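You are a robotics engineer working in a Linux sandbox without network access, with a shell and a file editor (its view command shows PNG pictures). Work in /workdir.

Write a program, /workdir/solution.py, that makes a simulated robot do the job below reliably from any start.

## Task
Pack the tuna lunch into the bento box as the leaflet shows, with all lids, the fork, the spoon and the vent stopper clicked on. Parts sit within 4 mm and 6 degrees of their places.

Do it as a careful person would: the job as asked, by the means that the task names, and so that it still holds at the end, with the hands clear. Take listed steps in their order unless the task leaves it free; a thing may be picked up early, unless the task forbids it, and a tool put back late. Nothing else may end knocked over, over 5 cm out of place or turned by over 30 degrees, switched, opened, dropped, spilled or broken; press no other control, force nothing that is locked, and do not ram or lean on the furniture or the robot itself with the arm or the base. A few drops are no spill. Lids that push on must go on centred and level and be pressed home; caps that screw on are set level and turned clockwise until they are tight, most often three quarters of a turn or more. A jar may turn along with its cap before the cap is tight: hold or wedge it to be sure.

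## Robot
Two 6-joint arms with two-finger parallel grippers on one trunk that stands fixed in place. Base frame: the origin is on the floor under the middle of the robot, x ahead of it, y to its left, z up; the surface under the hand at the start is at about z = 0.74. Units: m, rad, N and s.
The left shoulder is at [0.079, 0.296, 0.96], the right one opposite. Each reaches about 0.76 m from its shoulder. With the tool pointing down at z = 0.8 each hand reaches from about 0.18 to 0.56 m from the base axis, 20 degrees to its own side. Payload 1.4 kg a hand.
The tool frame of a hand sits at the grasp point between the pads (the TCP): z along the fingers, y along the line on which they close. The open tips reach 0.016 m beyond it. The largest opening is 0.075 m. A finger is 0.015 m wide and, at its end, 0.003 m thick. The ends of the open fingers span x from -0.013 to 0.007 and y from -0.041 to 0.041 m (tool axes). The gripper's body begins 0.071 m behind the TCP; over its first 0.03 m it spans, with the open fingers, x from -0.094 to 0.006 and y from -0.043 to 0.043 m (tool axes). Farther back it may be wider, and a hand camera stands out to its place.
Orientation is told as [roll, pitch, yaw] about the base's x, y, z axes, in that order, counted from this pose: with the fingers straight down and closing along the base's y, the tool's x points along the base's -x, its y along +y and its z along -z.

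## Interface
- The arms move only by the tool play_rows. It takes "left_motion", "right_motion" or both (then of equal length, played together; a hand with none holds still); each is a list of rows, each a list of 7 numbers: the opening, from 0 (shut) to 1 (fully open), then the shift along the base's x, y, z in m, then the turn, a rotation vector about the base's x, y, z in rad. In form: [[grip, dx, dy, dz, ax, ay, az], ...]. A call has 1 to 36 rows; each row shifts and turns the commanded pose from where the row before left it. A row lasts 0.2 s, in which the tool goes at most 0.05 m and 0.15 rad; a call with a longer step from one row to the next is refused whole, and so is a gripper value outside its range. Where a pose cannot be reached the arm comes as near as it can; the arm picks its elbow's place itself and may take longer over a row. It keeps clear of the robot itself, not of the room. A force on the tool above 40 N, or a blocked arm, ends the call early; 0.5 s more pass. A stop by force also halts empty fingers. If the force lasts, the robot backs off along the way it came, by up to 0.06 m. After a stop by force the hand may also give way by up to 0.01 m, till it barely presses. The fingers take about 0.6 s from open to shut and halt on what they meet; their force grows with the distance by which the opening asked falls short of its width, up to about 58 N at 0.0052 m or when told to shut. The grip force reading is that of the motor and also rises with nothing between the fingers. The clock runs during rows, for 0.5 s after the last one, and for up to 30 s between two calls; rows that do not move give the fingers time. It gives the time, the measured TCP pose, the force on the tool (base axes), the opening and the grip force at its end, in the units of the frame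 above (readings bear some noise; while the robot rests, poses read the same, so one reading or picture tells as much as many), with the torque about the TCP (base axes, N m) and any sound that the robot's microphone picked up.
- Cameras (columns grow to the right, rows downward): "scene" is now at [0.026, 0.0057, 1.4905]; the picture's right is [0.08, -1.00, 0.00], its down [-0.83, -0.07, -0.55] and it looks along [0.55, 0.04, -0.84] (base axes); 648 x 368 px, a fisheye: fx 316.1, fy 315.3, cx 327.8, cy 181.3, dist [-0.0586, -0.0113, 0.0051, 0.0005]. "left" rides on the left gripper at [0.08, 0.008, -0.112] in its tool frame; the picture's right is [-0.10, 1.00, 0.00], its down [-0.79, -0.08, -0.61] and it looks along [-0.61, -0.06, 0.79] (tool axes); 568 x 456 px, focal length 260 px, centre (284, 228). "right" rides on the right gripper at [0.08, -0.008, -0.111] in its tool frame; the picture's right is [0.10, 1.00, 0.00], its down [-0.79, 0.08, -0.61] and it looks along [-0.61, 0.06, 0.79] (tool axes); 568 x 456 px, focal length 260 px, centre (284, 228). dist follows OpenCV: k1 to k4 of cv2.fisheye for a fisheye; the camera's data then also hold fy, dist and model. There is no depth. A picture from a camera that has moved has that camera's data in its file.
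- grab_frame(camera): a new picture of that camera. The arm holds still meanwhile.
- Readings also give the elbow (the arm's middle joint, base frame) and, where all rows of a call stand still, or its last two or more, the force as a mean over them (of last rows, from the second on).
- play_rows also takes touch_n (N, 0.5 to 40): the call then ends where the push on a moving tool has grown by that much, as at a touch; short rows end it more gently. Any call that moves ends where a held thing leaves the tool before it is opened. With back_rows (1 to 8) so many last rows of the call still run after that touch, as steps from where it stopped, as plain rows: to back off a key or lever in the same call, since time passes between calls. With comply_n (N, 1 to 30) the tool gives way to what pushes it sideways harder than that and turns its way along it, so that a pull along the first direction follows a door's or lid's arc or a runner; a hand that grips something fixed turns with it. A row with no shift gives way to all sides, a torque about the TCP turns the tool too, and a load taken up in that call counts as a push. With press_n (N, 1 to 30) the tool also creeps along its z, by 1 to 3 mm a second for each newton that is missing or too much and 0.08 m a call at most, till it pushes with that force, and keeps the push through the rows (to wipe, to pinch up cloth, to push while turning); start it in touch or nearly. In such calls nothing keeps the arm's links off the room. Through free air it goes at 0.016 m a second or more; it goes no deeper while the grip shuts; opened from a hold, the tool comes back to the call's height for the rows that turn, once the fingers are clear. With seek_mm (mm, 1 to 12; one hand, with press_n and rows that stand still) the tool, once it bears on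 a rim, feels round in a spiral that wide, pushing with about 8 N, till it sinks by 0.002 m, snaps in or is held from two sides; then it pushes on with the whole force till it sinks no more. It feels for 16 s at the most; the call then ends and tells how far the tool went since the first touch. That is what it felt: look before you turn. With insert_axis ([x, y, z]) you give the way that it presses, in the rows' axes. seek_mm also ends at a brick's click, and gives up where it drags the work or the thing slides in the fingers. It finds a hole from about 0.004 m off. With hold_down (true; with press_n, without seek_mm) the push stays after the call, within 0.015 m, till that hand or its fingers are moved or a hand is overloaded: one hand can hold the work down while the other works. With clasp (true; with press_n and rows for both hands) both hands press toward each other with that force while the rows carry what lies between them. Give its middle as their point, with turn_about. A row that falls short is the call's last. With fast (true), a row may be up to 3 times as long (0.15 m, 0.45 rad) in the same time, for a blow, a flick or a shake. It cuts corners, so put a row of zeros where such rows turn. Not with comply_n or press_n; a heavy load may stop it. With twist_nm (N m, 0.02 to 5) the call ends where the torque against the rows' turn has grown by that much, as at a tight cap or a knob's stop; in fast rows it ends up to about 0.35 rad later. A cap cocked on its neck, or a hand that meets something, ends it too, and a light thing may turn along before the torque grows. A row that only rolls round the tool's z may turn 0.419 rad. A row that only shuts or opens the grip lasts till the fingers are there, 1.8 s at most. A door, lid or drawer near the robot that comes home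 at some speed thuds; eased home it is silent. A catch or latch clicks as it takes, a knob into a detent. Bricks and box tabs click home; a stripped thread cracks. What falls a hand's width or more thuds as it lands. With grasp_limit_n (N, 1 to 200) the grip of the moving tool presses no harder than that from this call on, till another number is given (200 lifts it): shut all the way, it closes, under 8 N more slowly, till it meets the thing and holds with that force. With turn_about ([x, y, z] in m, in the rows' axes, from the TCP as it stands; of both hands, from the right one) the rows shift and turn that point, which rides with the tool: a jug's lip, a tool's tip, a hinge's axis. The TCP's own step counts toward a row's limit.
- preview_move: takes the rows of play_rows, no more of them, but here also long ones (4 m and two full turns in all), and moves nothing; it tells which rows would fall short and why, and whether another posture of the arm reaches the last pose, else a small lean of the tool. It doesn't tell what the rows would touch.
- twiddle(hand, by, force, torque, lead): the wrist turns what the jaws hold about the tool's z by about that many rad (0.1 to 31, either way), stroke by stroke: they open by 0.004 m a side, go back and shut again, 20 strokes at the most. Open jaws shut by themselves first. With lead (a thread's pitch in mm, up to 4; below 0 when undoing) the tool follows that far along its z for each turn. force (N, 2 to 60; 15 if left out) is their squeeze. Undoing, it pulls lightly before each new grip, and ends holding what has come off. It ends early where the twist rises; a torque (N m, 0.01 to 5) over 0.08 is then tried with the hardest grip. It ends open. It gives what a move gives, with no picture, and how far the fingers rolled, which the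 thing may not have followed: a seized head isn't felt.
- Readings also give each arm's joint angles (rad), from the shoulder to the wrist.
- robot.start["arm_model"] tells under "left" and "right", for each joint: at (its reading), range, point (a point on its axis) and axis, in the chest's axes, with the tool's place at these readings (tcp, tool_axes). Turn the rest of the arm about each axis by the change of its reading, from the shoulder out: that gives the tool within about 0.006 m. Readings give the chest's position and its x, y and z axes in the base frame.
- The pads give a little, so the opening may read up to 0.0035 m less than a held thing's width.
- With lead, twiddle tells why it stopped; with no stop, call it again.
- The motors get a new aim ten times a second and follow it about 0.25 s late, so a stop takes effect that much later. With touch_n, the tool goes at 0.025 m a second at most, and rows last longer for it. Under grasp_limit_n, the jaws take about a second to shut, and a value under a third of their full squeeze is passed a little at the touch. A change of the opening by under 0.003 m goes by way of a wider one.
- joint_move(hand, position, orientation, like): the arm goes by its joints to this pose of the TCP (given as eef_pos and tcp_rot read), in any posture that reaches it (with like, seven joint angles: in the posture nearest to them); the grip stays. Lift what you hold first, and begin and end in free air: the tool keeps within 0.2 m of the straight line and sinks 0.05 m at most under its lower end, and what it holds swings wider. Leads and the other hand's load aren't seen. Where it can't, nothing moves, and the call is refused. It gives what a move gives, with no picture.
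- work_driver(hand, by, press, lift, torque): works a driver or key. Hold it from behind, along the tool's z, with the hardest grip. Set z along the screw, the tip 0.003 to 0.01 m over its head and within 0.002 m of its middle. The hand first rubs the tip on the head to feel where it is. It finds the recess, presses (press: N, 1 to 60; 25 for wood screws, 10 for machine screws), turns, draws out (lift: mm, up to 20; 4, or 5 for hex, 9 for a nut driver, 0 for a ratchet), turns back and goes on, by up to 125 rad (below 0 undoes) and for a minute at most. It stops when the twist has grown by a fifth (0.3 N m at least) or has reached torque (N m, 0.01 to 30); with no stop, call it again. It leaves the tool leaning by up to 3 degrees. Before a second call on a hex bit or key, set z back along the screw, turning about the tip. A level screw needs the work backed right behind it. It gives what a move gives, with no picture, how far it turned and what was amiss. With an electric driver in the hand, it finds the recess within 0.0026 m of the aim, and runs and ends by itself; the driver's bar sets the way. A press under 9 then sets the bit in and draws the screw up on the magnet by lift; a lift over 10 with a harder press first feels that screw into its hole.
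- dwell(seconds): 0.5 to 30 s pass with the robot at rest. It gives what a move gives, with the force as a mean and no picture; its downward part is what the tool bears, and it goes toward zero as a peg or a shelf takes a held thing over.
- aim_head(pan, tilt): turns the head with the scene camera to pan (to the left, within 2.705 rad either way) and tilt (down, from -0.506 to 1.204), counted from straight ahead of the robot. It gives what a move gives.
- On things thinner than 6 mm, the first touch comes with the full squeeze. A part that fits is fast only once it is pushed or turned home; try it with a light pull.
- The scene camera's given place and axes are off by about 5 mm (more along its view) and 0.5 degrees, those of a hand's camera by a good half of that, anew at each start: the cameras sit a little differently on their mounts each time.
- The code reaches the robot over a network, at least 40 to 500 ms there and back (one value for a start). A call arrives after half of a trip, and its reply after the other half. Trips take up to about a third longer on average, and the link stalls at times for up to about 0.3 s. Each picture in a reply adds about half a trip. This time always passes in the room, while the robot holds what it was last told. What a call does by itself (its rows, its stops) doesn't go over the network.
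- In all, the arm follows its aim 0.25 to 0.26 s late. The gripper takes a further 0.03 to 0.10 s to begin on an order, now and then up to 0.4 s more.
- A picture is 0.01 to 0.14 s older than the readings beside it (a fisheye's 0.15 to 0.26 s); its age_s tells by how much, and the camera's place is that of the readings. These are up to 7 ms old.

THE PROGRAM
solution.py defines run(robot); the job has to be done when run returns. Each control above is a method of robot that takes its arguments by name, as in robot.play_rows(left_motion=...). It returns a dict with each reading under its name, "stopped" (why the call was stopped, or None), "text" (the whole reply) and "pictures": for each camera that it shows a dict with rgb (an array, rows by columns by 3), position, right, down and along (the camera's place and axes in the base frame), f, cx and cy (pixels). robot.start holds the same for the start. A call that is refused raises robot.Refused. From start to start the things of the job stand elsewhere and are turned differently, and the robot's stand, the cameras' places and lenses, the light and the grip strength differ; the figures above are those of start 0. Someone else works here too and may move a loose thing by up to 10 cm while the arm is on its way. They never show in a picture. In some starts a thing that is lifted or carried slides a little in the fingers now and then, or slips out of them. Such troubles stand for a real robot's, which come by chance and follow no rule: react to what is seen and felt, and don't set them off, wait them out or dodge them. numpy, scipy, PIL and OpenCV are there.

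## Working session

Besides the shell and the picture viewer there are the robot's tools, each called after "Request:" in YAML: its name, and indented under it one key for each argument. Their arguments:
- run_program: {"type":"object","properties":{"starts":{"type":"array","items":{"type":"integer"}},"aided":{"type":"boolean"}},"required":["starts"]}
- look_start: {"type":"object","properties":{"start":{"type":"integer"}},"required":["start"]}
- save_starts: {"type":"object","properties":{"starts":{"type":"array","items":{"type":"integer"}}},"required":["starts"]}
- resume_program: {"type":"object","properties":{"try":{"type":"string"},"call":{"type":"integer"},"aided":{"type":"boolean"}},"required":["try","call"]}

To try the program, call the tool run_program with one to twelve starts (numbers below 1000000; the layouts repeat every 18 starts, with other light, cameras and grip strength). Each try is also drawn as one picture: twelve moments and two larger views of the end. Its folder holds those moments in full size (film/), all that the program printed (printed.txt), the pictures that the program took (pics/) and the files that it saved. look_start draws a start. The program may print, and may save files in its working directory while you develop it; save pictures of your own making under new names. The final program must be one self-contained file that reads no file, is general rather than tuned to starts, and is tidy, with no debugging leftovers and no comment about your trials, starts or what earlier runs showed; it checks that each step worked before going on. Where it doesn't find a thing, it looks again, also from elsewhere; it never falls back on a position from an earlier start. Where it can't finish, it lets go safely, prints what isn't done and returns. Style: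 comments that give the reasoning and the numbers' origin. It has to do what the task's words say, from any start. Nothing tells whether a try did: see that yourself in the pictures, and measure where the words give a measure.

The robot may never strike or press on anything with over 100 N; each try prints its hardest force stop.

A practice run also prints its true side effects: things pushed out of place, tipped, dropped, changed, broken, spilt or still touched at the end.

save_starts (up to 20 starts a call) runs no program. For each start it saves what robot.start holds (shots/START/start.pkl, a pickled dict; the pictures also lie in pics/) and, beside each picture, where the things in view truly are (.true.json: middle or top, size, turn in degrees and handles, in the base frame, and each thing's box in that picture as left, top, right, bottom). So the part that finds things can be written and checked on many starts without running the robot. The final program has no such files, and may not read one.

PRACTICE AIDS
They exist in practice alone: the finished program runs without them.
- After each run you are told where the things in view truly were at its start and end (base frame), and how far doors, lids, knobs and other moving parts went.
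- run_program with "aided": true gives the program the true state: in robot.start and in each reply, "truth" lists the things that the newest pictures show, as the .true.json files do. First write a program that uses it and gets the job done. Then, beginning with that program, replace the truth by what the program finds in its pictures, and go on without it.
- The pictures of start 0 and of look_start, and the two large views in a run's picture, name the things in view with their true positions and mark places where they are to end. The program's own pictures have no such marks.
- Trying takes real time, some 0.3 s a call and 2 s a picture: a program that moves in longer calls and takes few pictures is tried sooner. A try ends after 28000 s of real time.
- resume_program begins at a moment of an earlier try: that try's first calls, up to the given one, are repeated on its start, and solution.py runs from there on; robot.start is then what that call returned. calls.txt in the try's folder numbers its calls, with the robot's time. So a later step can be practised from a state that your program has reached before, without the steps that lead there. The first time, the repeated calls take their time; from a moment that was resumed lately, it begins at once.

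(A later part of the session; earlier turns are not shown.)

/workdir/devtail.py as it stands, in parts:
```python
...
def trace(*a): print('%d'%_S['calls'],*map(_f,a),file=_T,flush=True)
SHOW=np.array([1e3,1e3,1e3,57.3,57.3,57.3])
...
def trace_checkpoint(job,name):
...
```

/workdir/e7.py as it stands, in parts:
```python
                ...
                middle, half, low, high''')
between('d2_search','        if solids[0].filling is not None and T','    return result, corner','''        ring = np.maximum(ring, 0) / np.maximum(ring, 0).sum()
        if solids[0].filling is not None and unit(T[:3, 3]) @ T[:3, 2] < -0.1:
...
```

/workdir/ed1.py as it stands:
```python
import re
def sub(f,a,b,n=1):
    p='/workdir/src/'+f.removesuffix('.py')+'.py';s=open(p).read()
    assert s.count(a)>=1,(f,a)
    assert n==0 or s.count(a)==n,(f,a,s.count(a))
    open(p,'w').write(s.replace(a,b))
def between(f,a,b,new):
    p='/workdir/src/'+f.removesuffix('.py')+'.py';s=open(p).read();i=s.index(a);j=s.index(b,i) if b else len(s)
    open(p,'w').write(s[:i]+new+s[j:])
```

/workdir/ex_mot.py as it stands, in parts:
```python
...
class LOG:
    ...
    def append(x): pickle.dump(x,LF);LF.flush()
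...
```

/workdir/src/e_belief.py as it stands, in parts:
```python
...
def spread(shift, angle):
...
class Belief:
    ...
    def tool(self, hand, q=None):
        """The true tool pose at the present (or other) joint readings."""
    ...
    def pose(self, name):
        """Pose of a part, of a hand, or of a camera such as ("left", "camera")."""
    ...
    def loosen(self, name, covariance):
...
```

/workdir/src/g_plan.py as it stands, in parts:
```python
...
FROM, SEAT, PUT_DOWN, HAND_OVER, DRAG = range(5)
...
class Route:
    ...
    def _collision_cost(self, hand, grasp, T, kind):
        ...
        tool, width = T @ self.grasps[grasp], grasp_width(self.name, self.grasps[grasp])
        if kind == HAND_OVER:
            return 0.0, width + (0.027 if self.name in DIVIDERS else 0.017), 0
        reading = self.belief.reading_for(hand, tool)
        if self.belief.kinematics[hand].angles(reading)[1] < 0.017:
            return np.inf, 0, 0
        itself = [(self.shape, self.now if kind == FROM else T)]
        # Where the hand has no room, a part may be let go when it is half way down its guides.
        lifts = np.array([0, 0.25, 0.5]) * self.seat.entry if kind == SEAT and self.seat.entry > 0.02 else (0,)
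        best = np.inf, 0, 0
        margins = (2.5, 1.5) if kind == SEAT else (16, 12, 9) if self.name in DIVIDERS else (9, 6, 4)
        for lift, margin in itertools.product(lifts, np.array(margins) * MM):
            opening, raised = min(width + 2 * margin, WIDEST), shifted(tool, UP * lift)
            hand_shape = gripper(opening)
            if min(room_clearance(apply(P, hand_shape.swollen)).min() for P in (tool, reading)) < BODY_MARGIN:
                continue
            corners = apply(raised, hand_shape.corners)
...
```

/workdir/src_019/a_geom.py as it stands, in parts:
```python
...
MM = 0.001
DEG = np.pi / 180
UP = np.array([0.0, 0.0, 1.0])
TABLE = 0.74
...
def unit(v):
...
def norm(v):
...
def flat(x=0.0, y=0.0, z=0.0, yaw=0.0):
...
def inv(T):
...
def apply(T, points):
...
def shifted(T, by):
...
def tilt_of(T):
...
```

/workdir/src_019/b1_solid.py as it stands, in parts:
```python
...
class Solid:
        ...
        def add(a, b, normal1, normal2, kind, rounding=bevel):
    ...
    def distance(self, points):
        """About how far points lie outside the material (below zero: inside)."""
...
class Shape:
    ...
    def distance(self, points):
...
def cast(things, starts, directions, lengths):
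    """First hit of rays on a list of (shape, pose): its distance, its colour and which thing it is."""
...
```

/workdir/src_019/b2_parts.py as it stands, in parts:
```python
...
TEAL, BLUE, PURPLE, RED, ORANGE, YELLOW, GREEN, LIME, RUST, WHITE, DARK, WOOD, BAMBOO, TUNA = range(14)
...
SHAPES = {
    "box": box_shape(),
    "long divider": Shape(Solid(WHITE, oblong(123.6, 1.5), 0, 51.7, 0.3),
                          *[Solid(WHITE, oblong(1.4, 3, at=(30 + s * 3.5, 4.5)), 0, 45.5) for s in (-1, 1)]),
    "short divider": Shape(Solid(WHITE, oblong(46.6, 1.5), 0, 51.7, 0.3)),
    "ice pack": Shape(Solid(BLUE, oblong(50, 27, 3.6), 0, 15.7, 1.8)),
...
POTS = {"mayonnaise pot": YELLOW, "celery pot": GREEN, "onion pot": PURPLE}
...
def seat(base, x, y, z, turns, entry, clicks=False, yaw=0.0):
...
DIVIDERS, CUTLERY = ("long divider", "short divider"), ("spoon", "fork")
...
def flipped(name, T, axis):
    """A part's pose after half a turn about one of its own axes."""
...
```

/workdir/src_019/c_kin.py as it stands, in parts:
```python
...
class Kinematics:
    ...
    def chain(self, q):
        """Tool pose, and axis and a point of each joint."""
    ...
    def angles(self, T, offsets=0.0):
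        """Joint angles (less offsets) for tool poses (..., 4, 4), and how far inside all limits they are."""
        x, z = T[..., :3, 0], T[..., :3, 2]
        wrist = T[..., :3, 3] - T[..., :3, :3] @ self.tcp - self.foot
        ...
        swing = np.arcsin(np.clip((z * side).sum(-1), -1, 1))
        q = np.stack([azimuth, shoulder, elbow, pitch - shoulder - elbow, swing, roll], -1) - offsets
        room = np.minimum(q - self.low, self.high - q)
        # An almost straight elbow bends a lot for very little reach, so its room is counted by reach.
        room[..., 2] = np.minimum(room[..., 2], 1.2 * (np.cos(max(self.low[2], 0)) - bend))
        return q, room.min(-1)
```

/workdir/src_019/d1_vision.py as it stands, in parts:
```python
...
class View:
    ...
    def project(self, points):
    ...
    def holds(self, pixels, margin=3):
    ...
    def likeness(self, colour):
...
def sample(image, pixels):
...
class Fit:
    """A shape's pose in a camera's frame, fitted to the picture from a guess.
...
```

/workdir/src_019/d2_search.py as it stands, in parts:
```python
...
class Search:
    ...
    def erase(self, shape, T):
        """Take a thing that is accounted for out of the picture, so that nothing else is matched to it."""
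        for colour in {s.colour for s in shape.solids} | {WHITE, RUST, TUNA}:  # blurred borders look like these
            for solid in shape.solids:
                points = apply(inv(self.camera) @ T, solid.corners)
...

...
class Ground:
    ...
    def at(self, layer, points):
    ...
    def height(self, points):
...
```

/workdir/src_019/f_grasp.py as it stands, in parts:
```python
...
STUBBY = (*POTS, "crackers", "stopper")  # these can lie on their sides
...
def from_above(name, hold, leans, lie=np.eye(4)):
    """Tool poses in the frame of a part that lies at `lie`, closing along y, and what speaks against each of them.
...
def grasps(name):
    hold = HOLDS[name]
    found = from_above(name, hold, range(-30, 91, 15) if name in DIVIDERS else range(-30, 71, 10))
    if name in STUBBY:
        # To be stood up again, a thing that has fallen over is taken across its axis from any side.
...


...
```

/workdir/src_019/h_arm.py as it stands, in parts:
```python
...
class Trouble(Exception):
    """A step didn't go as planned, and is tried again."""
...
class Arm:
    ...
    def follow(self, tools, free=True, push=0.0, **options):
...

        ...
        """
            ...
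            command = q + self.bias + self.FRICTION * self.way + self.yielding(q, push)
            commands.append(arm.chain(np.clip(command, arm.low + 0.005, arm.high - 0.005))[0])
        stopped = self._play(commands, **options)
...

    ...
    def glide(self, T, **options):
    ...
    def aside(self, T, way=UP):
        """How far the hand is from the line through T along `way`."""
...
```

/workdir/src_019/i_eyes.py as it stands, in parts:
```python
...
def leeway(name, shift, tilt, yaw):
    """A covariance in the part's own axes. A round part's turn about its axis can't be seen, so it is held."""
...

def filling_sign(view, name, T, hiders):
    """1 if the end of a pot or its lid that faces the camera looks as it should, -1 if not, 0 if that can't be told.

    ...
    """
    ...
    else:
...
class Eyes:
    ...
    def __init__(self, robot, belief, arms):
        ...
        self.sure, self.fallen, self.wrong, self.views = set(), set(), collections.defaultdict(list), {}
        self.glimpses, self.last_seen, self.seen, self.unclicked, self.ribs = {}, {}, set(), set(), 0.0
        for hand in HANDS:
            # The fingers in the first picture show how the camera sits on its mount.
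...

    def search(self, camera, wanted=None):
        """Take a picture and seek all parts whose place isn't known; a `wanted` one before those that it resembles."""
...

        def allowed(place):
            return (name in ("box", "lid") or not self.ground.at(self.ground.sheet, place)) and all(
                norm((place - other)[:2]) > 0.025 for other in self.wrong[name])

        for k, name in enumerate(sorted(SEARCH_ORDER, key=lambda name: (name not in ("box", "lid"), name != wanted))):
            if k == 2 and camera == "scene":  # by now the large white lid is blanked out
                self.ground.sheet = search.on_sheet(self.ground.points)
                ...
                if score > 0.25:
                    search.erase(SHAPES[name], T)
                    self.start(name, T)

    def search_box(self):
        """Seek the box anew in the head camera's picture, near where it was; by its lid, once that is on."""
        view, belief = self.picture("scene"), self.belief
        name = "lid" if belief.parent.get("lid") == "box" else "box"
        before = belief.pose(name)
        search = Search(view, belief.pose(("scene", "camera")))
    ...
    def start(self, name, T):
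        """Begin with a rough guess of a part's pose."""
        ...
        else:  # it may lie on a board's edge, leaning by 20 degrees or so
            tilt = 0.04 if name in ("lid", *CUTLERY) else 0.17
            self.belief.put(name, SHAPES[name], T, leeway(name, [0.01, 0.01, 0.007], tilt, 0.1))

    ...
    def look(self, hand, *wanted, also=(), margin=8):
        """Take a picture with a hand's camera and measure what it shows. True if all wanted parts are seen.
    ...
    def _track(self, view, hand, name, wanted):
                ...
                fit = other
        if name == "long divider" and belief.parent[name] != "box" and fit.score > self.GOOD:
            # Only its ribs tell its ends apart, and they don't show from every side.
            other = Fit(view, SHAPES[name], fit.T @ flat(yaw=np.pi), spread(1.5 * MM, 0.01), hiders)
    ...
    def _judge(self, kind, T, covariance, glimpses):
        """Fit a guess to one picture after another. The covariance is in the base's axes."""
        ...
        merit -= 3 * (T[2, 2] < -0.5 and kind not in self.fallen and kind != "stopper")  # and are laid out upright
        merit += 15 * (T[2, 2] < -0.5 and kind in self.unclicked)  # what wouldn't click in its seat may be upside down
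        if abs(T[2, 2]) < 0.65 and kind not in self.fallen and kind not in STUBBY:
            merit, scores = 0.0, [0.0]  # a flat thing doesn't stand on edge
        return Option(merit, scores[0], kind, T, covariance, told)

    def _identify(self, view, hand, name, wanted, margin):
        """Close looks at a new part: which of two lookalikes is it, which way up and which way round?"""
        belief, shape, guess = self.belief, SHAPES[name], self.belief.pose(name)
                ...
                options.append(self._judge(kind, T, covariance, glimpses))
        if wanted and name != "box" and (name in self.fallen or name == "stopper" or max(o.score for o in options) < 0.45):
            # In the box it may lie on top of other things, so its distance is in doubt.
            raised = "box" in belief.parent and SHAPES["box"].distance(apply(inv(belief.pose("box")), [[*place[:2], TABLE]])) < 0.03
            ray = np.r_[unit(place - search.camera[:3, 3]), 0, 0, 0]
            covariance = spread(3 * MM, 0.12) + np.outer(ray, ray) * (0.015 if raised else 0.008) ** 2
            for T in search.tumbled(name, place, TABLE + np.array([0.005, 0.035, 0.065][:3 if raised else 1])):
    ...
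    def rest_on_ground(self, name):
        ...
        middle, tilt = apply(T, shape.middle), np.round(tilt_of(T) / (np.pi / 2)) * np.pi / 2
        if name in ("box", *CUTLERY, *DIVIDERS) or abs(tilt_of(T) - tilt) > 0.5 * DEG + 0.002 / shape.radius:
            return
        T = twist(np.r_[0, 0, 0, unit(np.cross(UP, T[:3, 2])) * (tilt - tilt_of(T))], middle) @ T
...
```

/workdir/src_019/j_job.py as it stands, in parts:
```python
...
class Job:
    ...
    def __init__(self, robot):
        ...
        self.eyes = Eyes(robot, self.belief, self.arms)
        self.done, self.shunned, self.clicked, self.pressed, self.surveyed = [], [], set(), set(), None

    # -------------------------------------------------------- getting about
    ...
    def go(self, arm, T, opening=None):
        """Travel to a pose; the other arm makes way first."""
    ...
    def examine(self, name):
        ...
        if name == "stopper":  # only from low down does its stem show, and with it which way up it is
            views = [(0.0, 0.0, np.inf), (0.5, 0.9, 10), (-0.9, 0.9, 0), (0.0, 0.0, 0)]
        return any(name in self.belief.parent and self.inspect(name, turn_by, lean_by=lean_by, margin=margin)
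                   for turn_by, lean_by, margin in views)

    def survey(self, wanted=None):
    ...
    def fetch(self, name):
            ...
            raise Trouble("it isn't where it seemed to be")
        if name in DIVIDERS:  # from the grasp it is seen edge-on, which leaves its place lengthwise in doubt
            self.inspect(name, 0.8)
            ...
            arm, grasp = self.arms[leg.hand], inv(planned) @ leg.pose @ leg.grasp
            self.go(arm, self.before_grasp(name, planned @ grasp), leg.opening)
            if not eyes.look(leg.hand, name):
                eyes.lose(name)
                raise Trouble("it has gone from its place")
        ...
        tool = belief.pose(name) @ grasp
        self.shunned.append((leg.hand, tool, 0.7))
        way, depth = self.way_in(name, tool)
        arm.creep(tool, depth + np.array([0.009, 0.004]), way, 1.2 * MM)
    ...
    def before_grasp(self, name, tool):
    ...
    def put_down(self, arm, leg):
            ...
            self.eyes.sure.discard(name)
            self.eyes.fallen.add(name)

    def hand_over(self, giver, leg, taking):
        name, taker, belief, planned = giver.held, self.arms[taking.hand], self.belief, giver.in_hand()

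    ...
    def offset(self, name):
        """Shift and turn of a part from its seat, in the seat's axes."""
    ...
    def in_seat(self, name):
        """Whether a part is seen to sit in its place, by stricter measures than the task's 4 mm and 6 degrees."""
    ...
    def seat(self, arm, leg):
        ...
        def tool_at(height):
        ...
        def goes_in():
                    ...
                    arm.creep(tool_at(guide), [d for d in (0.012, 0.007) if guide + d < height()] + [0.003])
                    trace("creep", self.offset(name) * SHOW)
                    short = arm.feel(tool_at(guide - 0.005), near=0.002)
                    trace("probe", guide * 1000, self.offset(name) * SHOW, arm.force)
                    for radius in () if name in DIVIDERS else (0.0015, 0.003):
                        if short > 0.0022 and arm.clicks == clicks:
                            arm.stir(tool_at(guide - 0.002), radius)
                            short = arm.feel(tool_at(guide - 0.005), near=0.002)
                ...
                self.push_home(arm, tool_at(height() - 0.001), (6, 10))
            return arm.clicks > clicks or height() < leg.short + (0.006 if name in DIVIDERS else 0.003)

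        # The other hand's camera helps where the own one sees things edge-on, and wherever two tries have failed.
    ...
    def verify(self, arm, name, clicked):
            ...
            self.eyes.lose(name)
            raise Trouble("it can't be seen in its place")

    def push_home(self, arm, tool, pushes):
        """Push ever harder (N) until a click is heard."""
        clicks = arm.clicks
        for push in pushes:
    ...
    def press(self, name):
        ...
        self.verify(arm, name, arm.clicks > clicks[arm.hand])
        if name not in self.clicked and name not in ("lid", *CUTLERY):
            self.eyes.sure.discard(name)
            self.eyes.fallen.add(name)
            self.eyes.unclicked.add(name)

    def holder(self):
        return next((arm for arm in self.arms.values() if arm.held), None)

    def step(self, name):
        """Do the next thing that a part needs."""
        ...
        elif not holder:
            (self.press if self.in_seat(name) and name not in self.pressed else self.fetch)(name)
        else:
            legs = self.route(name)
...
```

View /workdir/v/a.png

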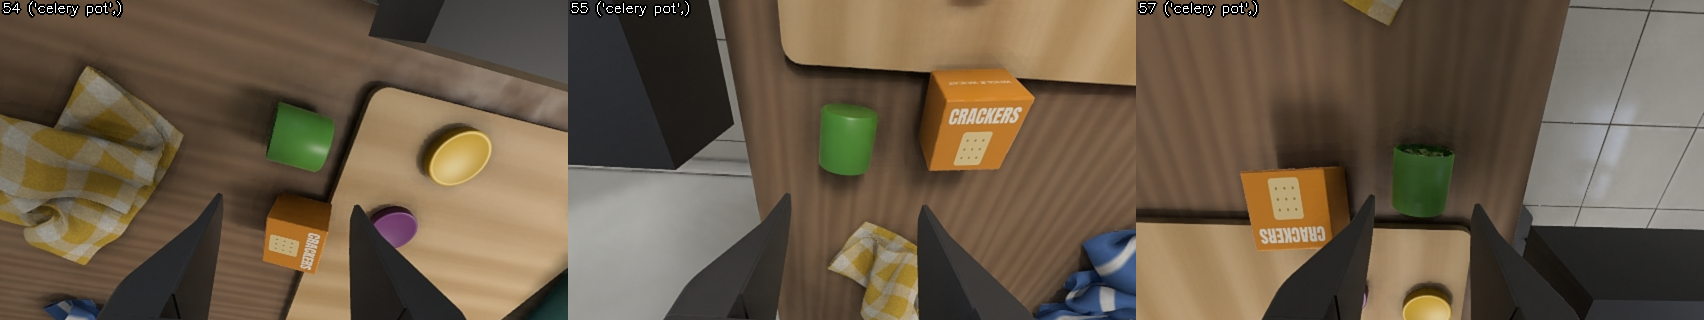

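```bash
cd /workdir && export OMP_NUM_THREADS=1 OPENBLAS_NUM_THREADS=1; cat > e10.py <<'E'
from ed1 import *
# --- limits of the true joints, elbow kept bent
sub('c_kin',"""        q = np.stack([azimuth, shoulder, elbow, pitch - shoulder - elbow, swing, roll], -1) - offsets
        room = np.minimum(q - self.low, self.high - q)
""","""        q = np.stack([azimuth, shoulder, elbow, pitch - shoulder - elbow, swing, roll], -1) - offsets
        # The robot keeps the readings within the ranges, and the joints' stops do the same for the true angles.
        room = np.minimum(q + np.minimum(offsets, 0) - self.low, self.high - q - np.maximum(offsets, 0))
""")
sub('h_arm',"""            commands.append(arm.chain(np.clip(command""","""            # Asked for an elbow straighter than 12 degrees, the robot tilts the hand instead.
            command[1:4] += max(12 * DEG - command[2], 0) * np.array([-0.5, 1, -0.5])
            commands.append(arm.chain(np.clip(command""")
# --- finer leans near the body, release a little early
sub('f_grasp',"""    found = from_above(name, hold, range(-30, 91, 15) if name in DIVIDERS else range(-30, 71, 10))
""","""    # Near the robot's body only a narrow range of backward leans fits into the box, so these are finer.
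    found = from_above(name, hold, range(-30, 91, 15) if name in DIVIDERS else [*range(-30, 0, 5), *range(0, 71, 10)])
""")
sub('g_plan',"if kind == SEAT and self.seat.entry > 0.02 else (0,)","if kind == SEAT and not self.seat.clicks else (0,)")
# --- nothing is in the box unless it has been handled
sub('i_eyes',"""        self.glimpses, self.last_seen, self.seen, self.unclicked, self.ribs = {}, {}, set(), set(), 0.0
""","""        self.glimpses, self.last_seen, self.ribs = {}, {}, 0.0
        self.seen, self.handled, self.unclicked = set(), set(), set()
""")
sub('i_eyes',"""    def search(self, camera, wanted=None):""","""    def over_box(self, place, margin):
        return "box" in self.belief.parent and (
            np.abs(apply(inv(self.belief.pose("box")), place)) < SHAPES["box"].high + margin)[:2].all()

    def search(self, camera, wanted=None):""")
sub('i_eyes',"""        def allowed(place):
            return (name in ("box", "lid") or not self.ground.at(self.ground.sheet, place)) and all(
                norm((place - other)[:2]) > 0.025 for other in self.wrong[name])
""","""        def allowed(place):
            \"\"\"Not on the leaflet, not where it has been sought in vain, and not in the box, whose floor may glare.\"\"\"
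            return ((name in ("box", "lid") or not self.ground.at(self.ground.sheet, place))
                    and all(norm((place - other)[:2]) > 0.025 for other in self.wrong[name])
                    and (name in self.handled or not self.over_box(place, -0.005)))
""")
sub('i_eyes',"""                    search.erase(SHAPES[name], T)
                    self.start(name, T)
""","""                    search.erase(SHAPES[name], T)
                    if name in self.handled and self.belief.parent.get("lid") == "box":  # seen against the lid, it lies on it
                        eye = search.camera[None, :3, 3]
                        ray = apply(T, SHAPES[name].middle) - eye
                        hit = cast([(SHAPES["lid"], self.belief.pose("lid"))], eye, unit(ray), norm(ray))[0]
                        T = shifted(T, unit(ray[0]) * min(hit[0] - norm(ray[0]) - 0.005, 0))
                    self.start(name, T)
""")
sub('d2_search',"""        for colour in {s.colour for s in shape.solids} | {WHITE, RUST, TUNA}:  # blurred borders look like these
""","""        blurs = {WHITE, TUNA} if shape is SHAPES["lid"] else {WHITE, TUNA, RUST}  # blurred borders look like these
        for colour in {s.colour for s in shape.solids} | blurs:
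""")
sub('i_eyes',"""        merit += 15 * (T[2, 2] < -0.5 and kind in self.unclicked)  # what wouldn't click in its seat may be upside down
        if abs(T[2, 2]) < 0.65 and kind not in self.fallen and kind not in STUBBY:
            merit, scores = 0.0, [0.0]  # a flat thing doesn't stand on edge
""","""        merit += 15 * (T[2, 2] < -0.5 and kind in self.unclicked)  # what wouldn't click in its seat may be upside down
        if abs(T[2, 2]) < 0.65 and kind not in self.fallen and kind not in STUBBY:
            merit, scores = 0.0, [0.0]  # a flat thing doesn't stand on edge
        if kind in DIVIDERS and self.over_box(T[:3, 3], 0.01) and (
                kind not in self.handled or np.mean([teal_share(kind, T, *glimpse) for glimpse in glimpses]) > 0.6):
            merit, scores = 0.0, [0.0]  # the box's wall has just the edges of a divider
""")
sub('i_eyes',"""def filling_sign(""","""def teal_share(name, T, view, camera, hiders):
    \"\"\"How much of what would show of a plate has the colour of the box.\"\"\"
    points = apply(inv(camera) @ T, SHAPES[name].high * np.mgrid[-0.9:0.9:19j, 0:1, 0.1:1:7j].reshape(3, -1).T)
    pixels = view.project(points)
    shown = view.holds(pixels) & np.isinf(cast(hiders, 0 * points, unit(points), norm(points) - 0.004)[0])
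    return sample(view.likeness(TEAL), pixels[None, shown]).mean() if shown.any() else 1.0


def filling_sign(""")
# --- cutlery lies flat; its two faces can't be told apart
sub('i_eyes',"""        if wanted and name != "box" and (name in self.fallen or name == "stopper" or max(o.score for o in options) < 0.45):
            # In the box it may lie on top of other things, so its distance is in doubt.
            raised = "box" in belief.parent and SHAPES["box"].distance(apply(inv(belief.pose("box")), [[*place[:2], TABLE]])) < 0.03
            ray = np.r_[unit(place - search.camera[:3, 3]), 0, 0, 0]
""","""        if wanted and name in CUTLERY:
            # It lies flat, and its two faces look alike: it is taken to be upside down only after it has failed to click.
            if name in self.unclicked:
                options = [self._judge(name, flipped(name, o.pose, 0), o.covariance, glimpses) if o.pose[2, 2] > 0 else o
                           for o in options if o.kind == name]
        elif wanted and name != "box" and (name in self.fallen or name == "stopper" or max(o.score for o in options) < 0.45):
            raised = self.over_box(place, 0.03)  # in the box it may lie on top of other things, so its distance is in doubt
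            ray = np.r_[unit(place - search.camera[:3, 3]), 0, 0, 0]
""")
sub('i_eyes',"""            tilt = 0.04 if name in ("lid", *CUTLERY) else 0.17
""","""            tilt = (0.04, 0.15) if name in CUTLERY and name in self.fallen else 0.04 if name in ("lid", *CUTLERY) else 0.17
""")
sub('i_eyes',"""        if name in ("box", *CUTLERY, *DIVIDERS) or abs(tilt_of(T) - tilt) > 0.5 * DEG + 0.002 / shape.radius:
""","""        if name in (*CUTLERY, *DIVIDERS) or self.over_box(middle, 0) or abs(tilt_of(T) - tilt) > 0.5 * DEG + 0.002 / shape.radius:
""")
# --- dividers: find the ends
sub('i_eyes',"""        if name == "long divider" and belief.parent[name] != "box" and fit.score > self.GOOD:
""","""        if name in DIVIDERS and belief.parent[name] != "box" and fit.score > self.GOOD:
            # Its long edges fit as well if it is off lengthwise, so its ends are sought by sliding it.
            slid = [Fit(view, SHAPES[name], fit.T @ flat(by * 4 * MM), spread(1.2 * MM, 0.004), hiders, 1) for by in range(-6, 7)]
            other = max(slid[:6] + slid[7:], key=lambda f: f.merit)
            if other.merit > max(slid[6].merit, fit.merit) + 7:
                trace("slid", (inv(fit.T) @ other.T)[0, 3] * 1000, fit.merit, other.merit)
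                belief.loosen(name, leeway(name, [0.015, 0, 0], 0, 0))
                fit = other
        if name == "long divider" and belief.parent[name] != "box" and fit.score > self.GOOD:
""")
# --- job
sub('j_job',"""            views = [(0.0, 0.0, np.inf), (0.5, 0.9, 10), (-0.9, 0.9, 0), (0.0, 0.0, 0)]
""","""            views = [(0.0, 0.0, np.inf), (0.5, 0.9, 10), (-0.9, 0.9, 0), (0.0, 0.0, 0)]
        elif name in POTS:  # the same holds for the filling of a pot that lies on its side
            views = [(0.0, 0.0, 8), (-0.9, 0.6, 8), (0.9, 0.6, 5), (0.0, 0.6, 3), (0.0, 0.0, 0)]
""")
sub('j_job',"""        if name in DIVIDERS:  # from the grasp it is seen edge-on""","""        if self.in_seat(name) and name not in self.pressed:
            return None
        if name in DIVIDERS:  # from the grasp it is seen edge-on""")
sub('j_job',"""            self.go(arm, self.before_grasp(name, planned @ grasp), leg.opening)
            if not eyes.look(leg.hand, name):
""","""            self.shunned.append((leg.hand, planned @ grasp, 2.0))  # taken back if all goes well
            self.go(arm, self.before_grasp(name, planned @ grasp), leg.opening)
            self.shunned.pop()
            if not eyes.look(leg.hand, name):
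""")
sub('j_job',"""        self.shunned.append((leg.hand, tool, 0.7))
        way, depth""","""        self.shunned.append((leg.hand, tool, 1.5))
        eyes.handled.add(name)
        way, depth""")
sub('j_job',"""                    trace("creep", self.offset(name) * SHOW)
""","""                    trace("creep", self.offset(name) * SHOW)
                    if arm.aside(tool_at(guide)) > 0.005:
                        self.shunned.append((arm.hand, leg.pose @ leg.grasp, 3.0))
                        arm.glide(shifted(arm.tool(), UP * 0.02))
                        raise Trouble("the hand can't get over its seat")
""")
sub('j_job',"""            return arm.clicks > clicks or height() < leg.short + (0.006 if name in DIVIDERS else 0.003)
""","""            deep = height() < leg.short + (0.006 if name in DIVIDERS else 0.003)
            return arm.clicks > clicks or deep and norm(self.offset(name)[:2]) < 0.008
""")
sub('j_job',"""        self.done, self.shunned, self.clicked, self.pressed, self.surveyed = [], [], set(), set(), None
""","""        self.done, self.shunned, self.surveyed = [], [], None
        self.clicked, self.pressed, self.dropped = set(), set(), set()
""")
sub('j_job',"""        if name not in self.clicked and name not in ("lid", *CUTLERY):
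            self.eyes.sure.discard(name)
            self.eyes.fallen.add(name)
            self.eyes.unclicked.add(name)
""","""        if name not in self.clicked and name not in ("lid", *CUTLERY):
            self.doubt_face(name)

    def doubt_face(self, name):
        \"\"\"A part that won't click may be upside down, so it is made out anew.\"\"\"
        self.eyes.sure.discard(name)
        self.eyes.fallen.add(name)
        self.eyes.unclicked.add(name)
""")
sub('j_job',"""            raise Trouble("it can't be seen in its place")

    def push_home""","""            raise Trouble("it can't be seen in its place")
        if not clicked and name in CUTLERY and name in self.dropped:
            self.doubt_face(name)

    def push_home""")
sub('j_job',"""            (self.press if self.in_seat(name) and name not in self.pressed else self.fetch)(name)
""","""            (self.press if self.in_seat(name) and name not in self.pressed else self.fetch)(name)
""")
sub('j_job',"""            self.eyes.fallen.add(name)
            trace_checkpoint(self, "fallen " + name)
""","""            self.eyes.fallen.add(name)
            self.dropped.add(name)
            trace_checkpoint(self, "fallen " + name)
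""")
E
python e10.py && echo ok; grep -n "^def flipped" -A8 src/*.py | cut -c1-170; grep -n "^def sample" -A6 src/d1_vision.py; sed -n 1,200p devtail.py | grep -n "E2\|'J'\|J=" | cut -c1-260
```

```text
ok
src/b2_parts.py:115:def flipped(name, T, axis):
src/b2_parts.py-116-    """A part's pose after half a turn about one of its own axes."""
src/b2_parts.py-117-    return T @ twist(np.r_[0, 0, 0, np.pi * np.eye(3)[axis]], SHAPES[name].middle)
86:def sample(image, pixels):
87-    pixels = pixels.astype(np.float32)
88-    return cv2.remap(image, pixels[..., 0], pixels[..., 1], cv2.INTER_LINEAR, borderMode=cv2.BORDER_REPLICATE)
89-
90-
91-def edge_points(shape, T, k=slice(None)):
92-    """A shape's edge points in the camera's frame, moved to where a rounded edge appears to lie."""
32:    e=job.eyes;pickle.dump(dict(B={k:getattr(job.belief,k) for k in _BK},A={h:{k:getattr(a,k) for k in _AK} for h,a in job.arms.items()},E=(e.tints,e.sure,dict(e.wrong),np.packbits(e.ground.board),np.packbits(e.ground.bare),e.fallen,e.last_seen),G={k:np.pac
52:        e.ground.outer[:]=1;e.ground.__dict__.update({k:np.unpackbits(x)[:250*560].reshape(250,560)>0 for k,x in c.get('G',{}).items()});e.__dict__.update(c.get('E2',{}));job.__dict__.update(c.get('J',{}));_S['dropped']=c.get('dropped',set())
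```

```bash
cd /workdir && ls src && wc -l src/* | tail -1 && sed -n 1,80p devtail.py
```

```text
a_geom.py
b1_solid.py
b2_parts.py
c_kin.py
d1_vision.py
d2_search.py
e_belief.py
f_grasp.py
g_plan.py
h_arm.py
i_eyes.py
j_job.py
z_head.txt
  2703 total


# ================= development only =================
import pickle,time,os,traceback,resource
_T=open('trace.txt','w');_L=open('log.pkl','wb');_S=dict(failed=[],dropped=set(),calls=0,t0=time.time(),time=0,truth={},pic=0)
np.set_printoptions(linewidth=250,suppress=True,precision=1)
def _f(a):
    if isinstance(a,np.ndarray) and a.shape==(4,4): return '<%s %s>'%(a[:3,3]*1000,np.degrees(Rotation.from_matrix(a[:3,:3]).as_euler('xyz')))
    if isinstance(a,(float,np.floating)): return '%.3f'%a
    if isinstance(a,np.ndarray) and a.shape==(3,) and 0.7<a[2]<1.2 and abs(a[0])<1: return str(np.round(a*1000).astype(int))
    if isinstance(a,(list,tuple)): return '('+' '.join(map(_f,a))+')'
    return str(a)
def trace(*a): print('%d'%_S['calls'],*map(_f,a),file=_T,flush=True)
SHOW=np.array([1e3,1e3,1e3,57.3,57.3,57.3])
_NAME={'bento box':'box','tuna salad tub':'tub','salad tub lid':'tub lid','cracker pack':'crackers','bento lid':'lid','lunch fork':'fork','lunch spoon':'spoon','vent stopper':'stopper'}
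def trace_truth(name):
    t=_S['truth']
    if name in t and 'box' in t:
        b=t['box'];T=inv(flat(*b['centre'][:2],TABLE,b['yaw']*DEG))
        trace('truth',name,apply(T,t[name]['centre'])*1000,'yaw %.1f'%(wrap((t[name]['yaw']-b['yaw'])*DEG)/DEG),{k:v for k,v in t[name].items() if k not in('name','centre','yaw','size','box','call')},'age',_S['calls']-t[name]['call'],'box',b['centre'],b['yaw'])
def trace_move(arm,q,free,push): pickle.dump(('move',dict(call=_S['calls'],hand=arm.hand,q=q,got=arm.belief.q[arm.hand],cmd=arm.kinematics.angles(arm.command)[0],way=arm.way,free=free,push=push,bias=arm.bias,held=arm.held),{}),_L)
def trace_reply(arm,r):
    x=[l for l in r['text'].split('\n') if l and not l.startswith(('left_','right_','chest','head','time','left joints allow','right joints allow','truth','stops so far'))]
    if x: trace('reply',arm.hand,' / '.join(x)[:150].replace('the force on the tool changed by as much as was asked; the commanded pose now lies on the row\'s line, as far along as the tool got','touch'))
def trace_look(eyes,view,hand,wanted,seen):
    B=eyes.belief;C=inv(B.pose((hand,'camera')))
    pickle.dump(('look',dict(call=_S['calls'],pic=_S['pic'],hand=hand,wanted=wanted,seen=seen,tint=eyes.tints[hand],gap=eyes.arms[hand].gap,tool=C@B.pose(hand),camera=inv(C),W={n:C@B.pose(n) for n in B.parent}),{}),_L);_L.flush()
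    trace('look',hand,'pic',_S['pic'],wanted,'MISSING' if set(wanted)-seen else '')
_BK=('x','P','slots','parent','nominal','q','way','mount','q_seen','head');_AK=('command','bias','way','gap','opening','held','held_gap','parked','clicks')
def trace_checkpoint(job,name):
    trace('=====',name,'sim %.0f real %.0f cpu %.0f'%(_S['time'],time.time()-_S['t0'],time.process_time()))
    e=job.eyes;pickle.dump(dict(B={k:getattr(job.belief,k) for k in _BK},A={h:{k:getattr(a,k) for k in _AK} for h,a in job.arms.items()},E=(e.tints,e.sure,dict(e.wrong),np.packbits(e.ground.board),np.packbits(e.ground.bare),e.fallen,e.last_seen),G={k:np.packbits(getattr(e.ground,k)) for k in('sheet','inner','outer')},E2={k:getattr(e,k) for k in('unclicked','ribs')},J={k:getattr(job,k) for k in('shunned','pressed','surveyed')},dropped=_S['dropped'],done=job.done,clicked=job.clicked,calls=_S['calls'],start=_S['start'],pic=_S['pic']),open('ck_%d.pkl'%_S['calls'],'wb'))
class _Rec:
    def __init__(s,r): s.r=r;s.start=r.start;s.Refused=r.Refused
    def __getattr__(s,n):
        f=getattr(s.r,n)
        def g(**k):
            if time.time()-_S['t0']>3300 or _S['calls']>1500: raise RuntimeError('dev cap')
            r=f(**k);_S['calls']+=1;_S['time']=r.get('time_s',_S['time']);_S['pic']+=n=='grab_frame';pickle.dump((n,k,r),_L)
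            for t in r.get('truth') or []: _S['truth'][_NAME.get(t['name'],t['name'])]=dict(t,call=_S['calls'])
            return r
        return g
def run(robot):
    robot=_Rec(robot)
    if RESUME:
        c=pickle.load(open(RESUME,'rb'));robot.start=c['start'];_S.update(calls=c['calls'],pic=c['pic'])
    _S['start']=robot.start;pickle.dump(('start',{},robot.start),_L);job=Job(robot)
    if RESUME:
        B=job.belief;B.__dict__.update(c['B']);B.shape.update({n:SHAPES[n] for n in B.nominal})
        for h,a in c['A'].items(): job.arms[h].__dict__.update(a)
        e=job.eyes;e.tints,e.sure,w,b,b2=c["E"][:5];e.fallen,e.last_seen=c["E"][5:] or (set(),{});e.wrong.update(w);e.ground.board,e.ground.bare=[np.unpackbits(x)[:250*560].reshape(250,560)>0 for x in(b,b2)];job.done=c['done'];job.clicked=c.get('clicked',set())
        e.ground.outer[:]=1;e.ground.__dict__.update({k:np.unpackbits(x)[:250*560].reshape(250,560)>0 for k,x in c.get('G',{}).items()});e.__dict__.update(c.get('E2',{}));job.__dict__.update(c.get('J',{}));_S['dropped']=c.get('dropped',set())
    _S['rng']=np.random.default_rng(int(abs(robot.start['left_eef_pos'][0]*1e4+robot.start['right_eef_pos'][1]*1e7)));_S['drop']={n for n in SEATS if _S['rng'].random()<float(DROP)} if DROP[0]=='0' else DROP.split(',')
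    trace('DROP',_S['drop'])
    if STOP:
        for n in list(SEATS)[list(SEATS).index(STOP)+1:]: job.done.append(n)
    global print;print=lambda *a,**k:__builtins__['print'](*a,**k) if k and isinstance(__builtins__,dict) else __import__('builtins').print(*a,**k) if k else None
    try: job.run()
    except Exception: trace(traceback.format_exc());print(traceback.format_exc()[-300:],flush=True)
    trace('END','sim %.0f real %.0f cpu %.0f'%(_S['time'],time.time()-_S['t0'],time.process_time()),'MB',resource.getrusage(0).ru_maxrss//1024);_L.flush()
_pack=Job.pack
def _pack2(s,name):
    if SEATS[name].base not in s.belief.parent and SEATS[name].base!='box' or SEATS[name].base in _S['failed'] or name=='short divider' and _S['failed']: trace('SKIPPED',name);_S['failed'].append(name);return True
    ok=_pack(s,name)
    if not ok: trace('FAILED',name);_S['failed'].append(name)
    return ok or not s.holder()
Job.pack=_pack2

_travel=Arm.travel
def _travel2(s,T,floor,opening=None):
    if s.held in _S['drop'] and s.held not in _S['dropped'] and s.belief.parent[s.held]==s.hand:
        _S['dropped'].add(s.held);P=s.path(T,floor);s.follow(P[:max(1,int(len(P)*_S['rng'].uniform(.15,1.1)))],rest=0)
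        trace('FORCED DROP',s.held);s.set_fingers(s.gap+0.012);s.opening=0.0;raise Slipped(s)
    return _travel(s,T,floor,opening)
Arm.travel=_travel2
```

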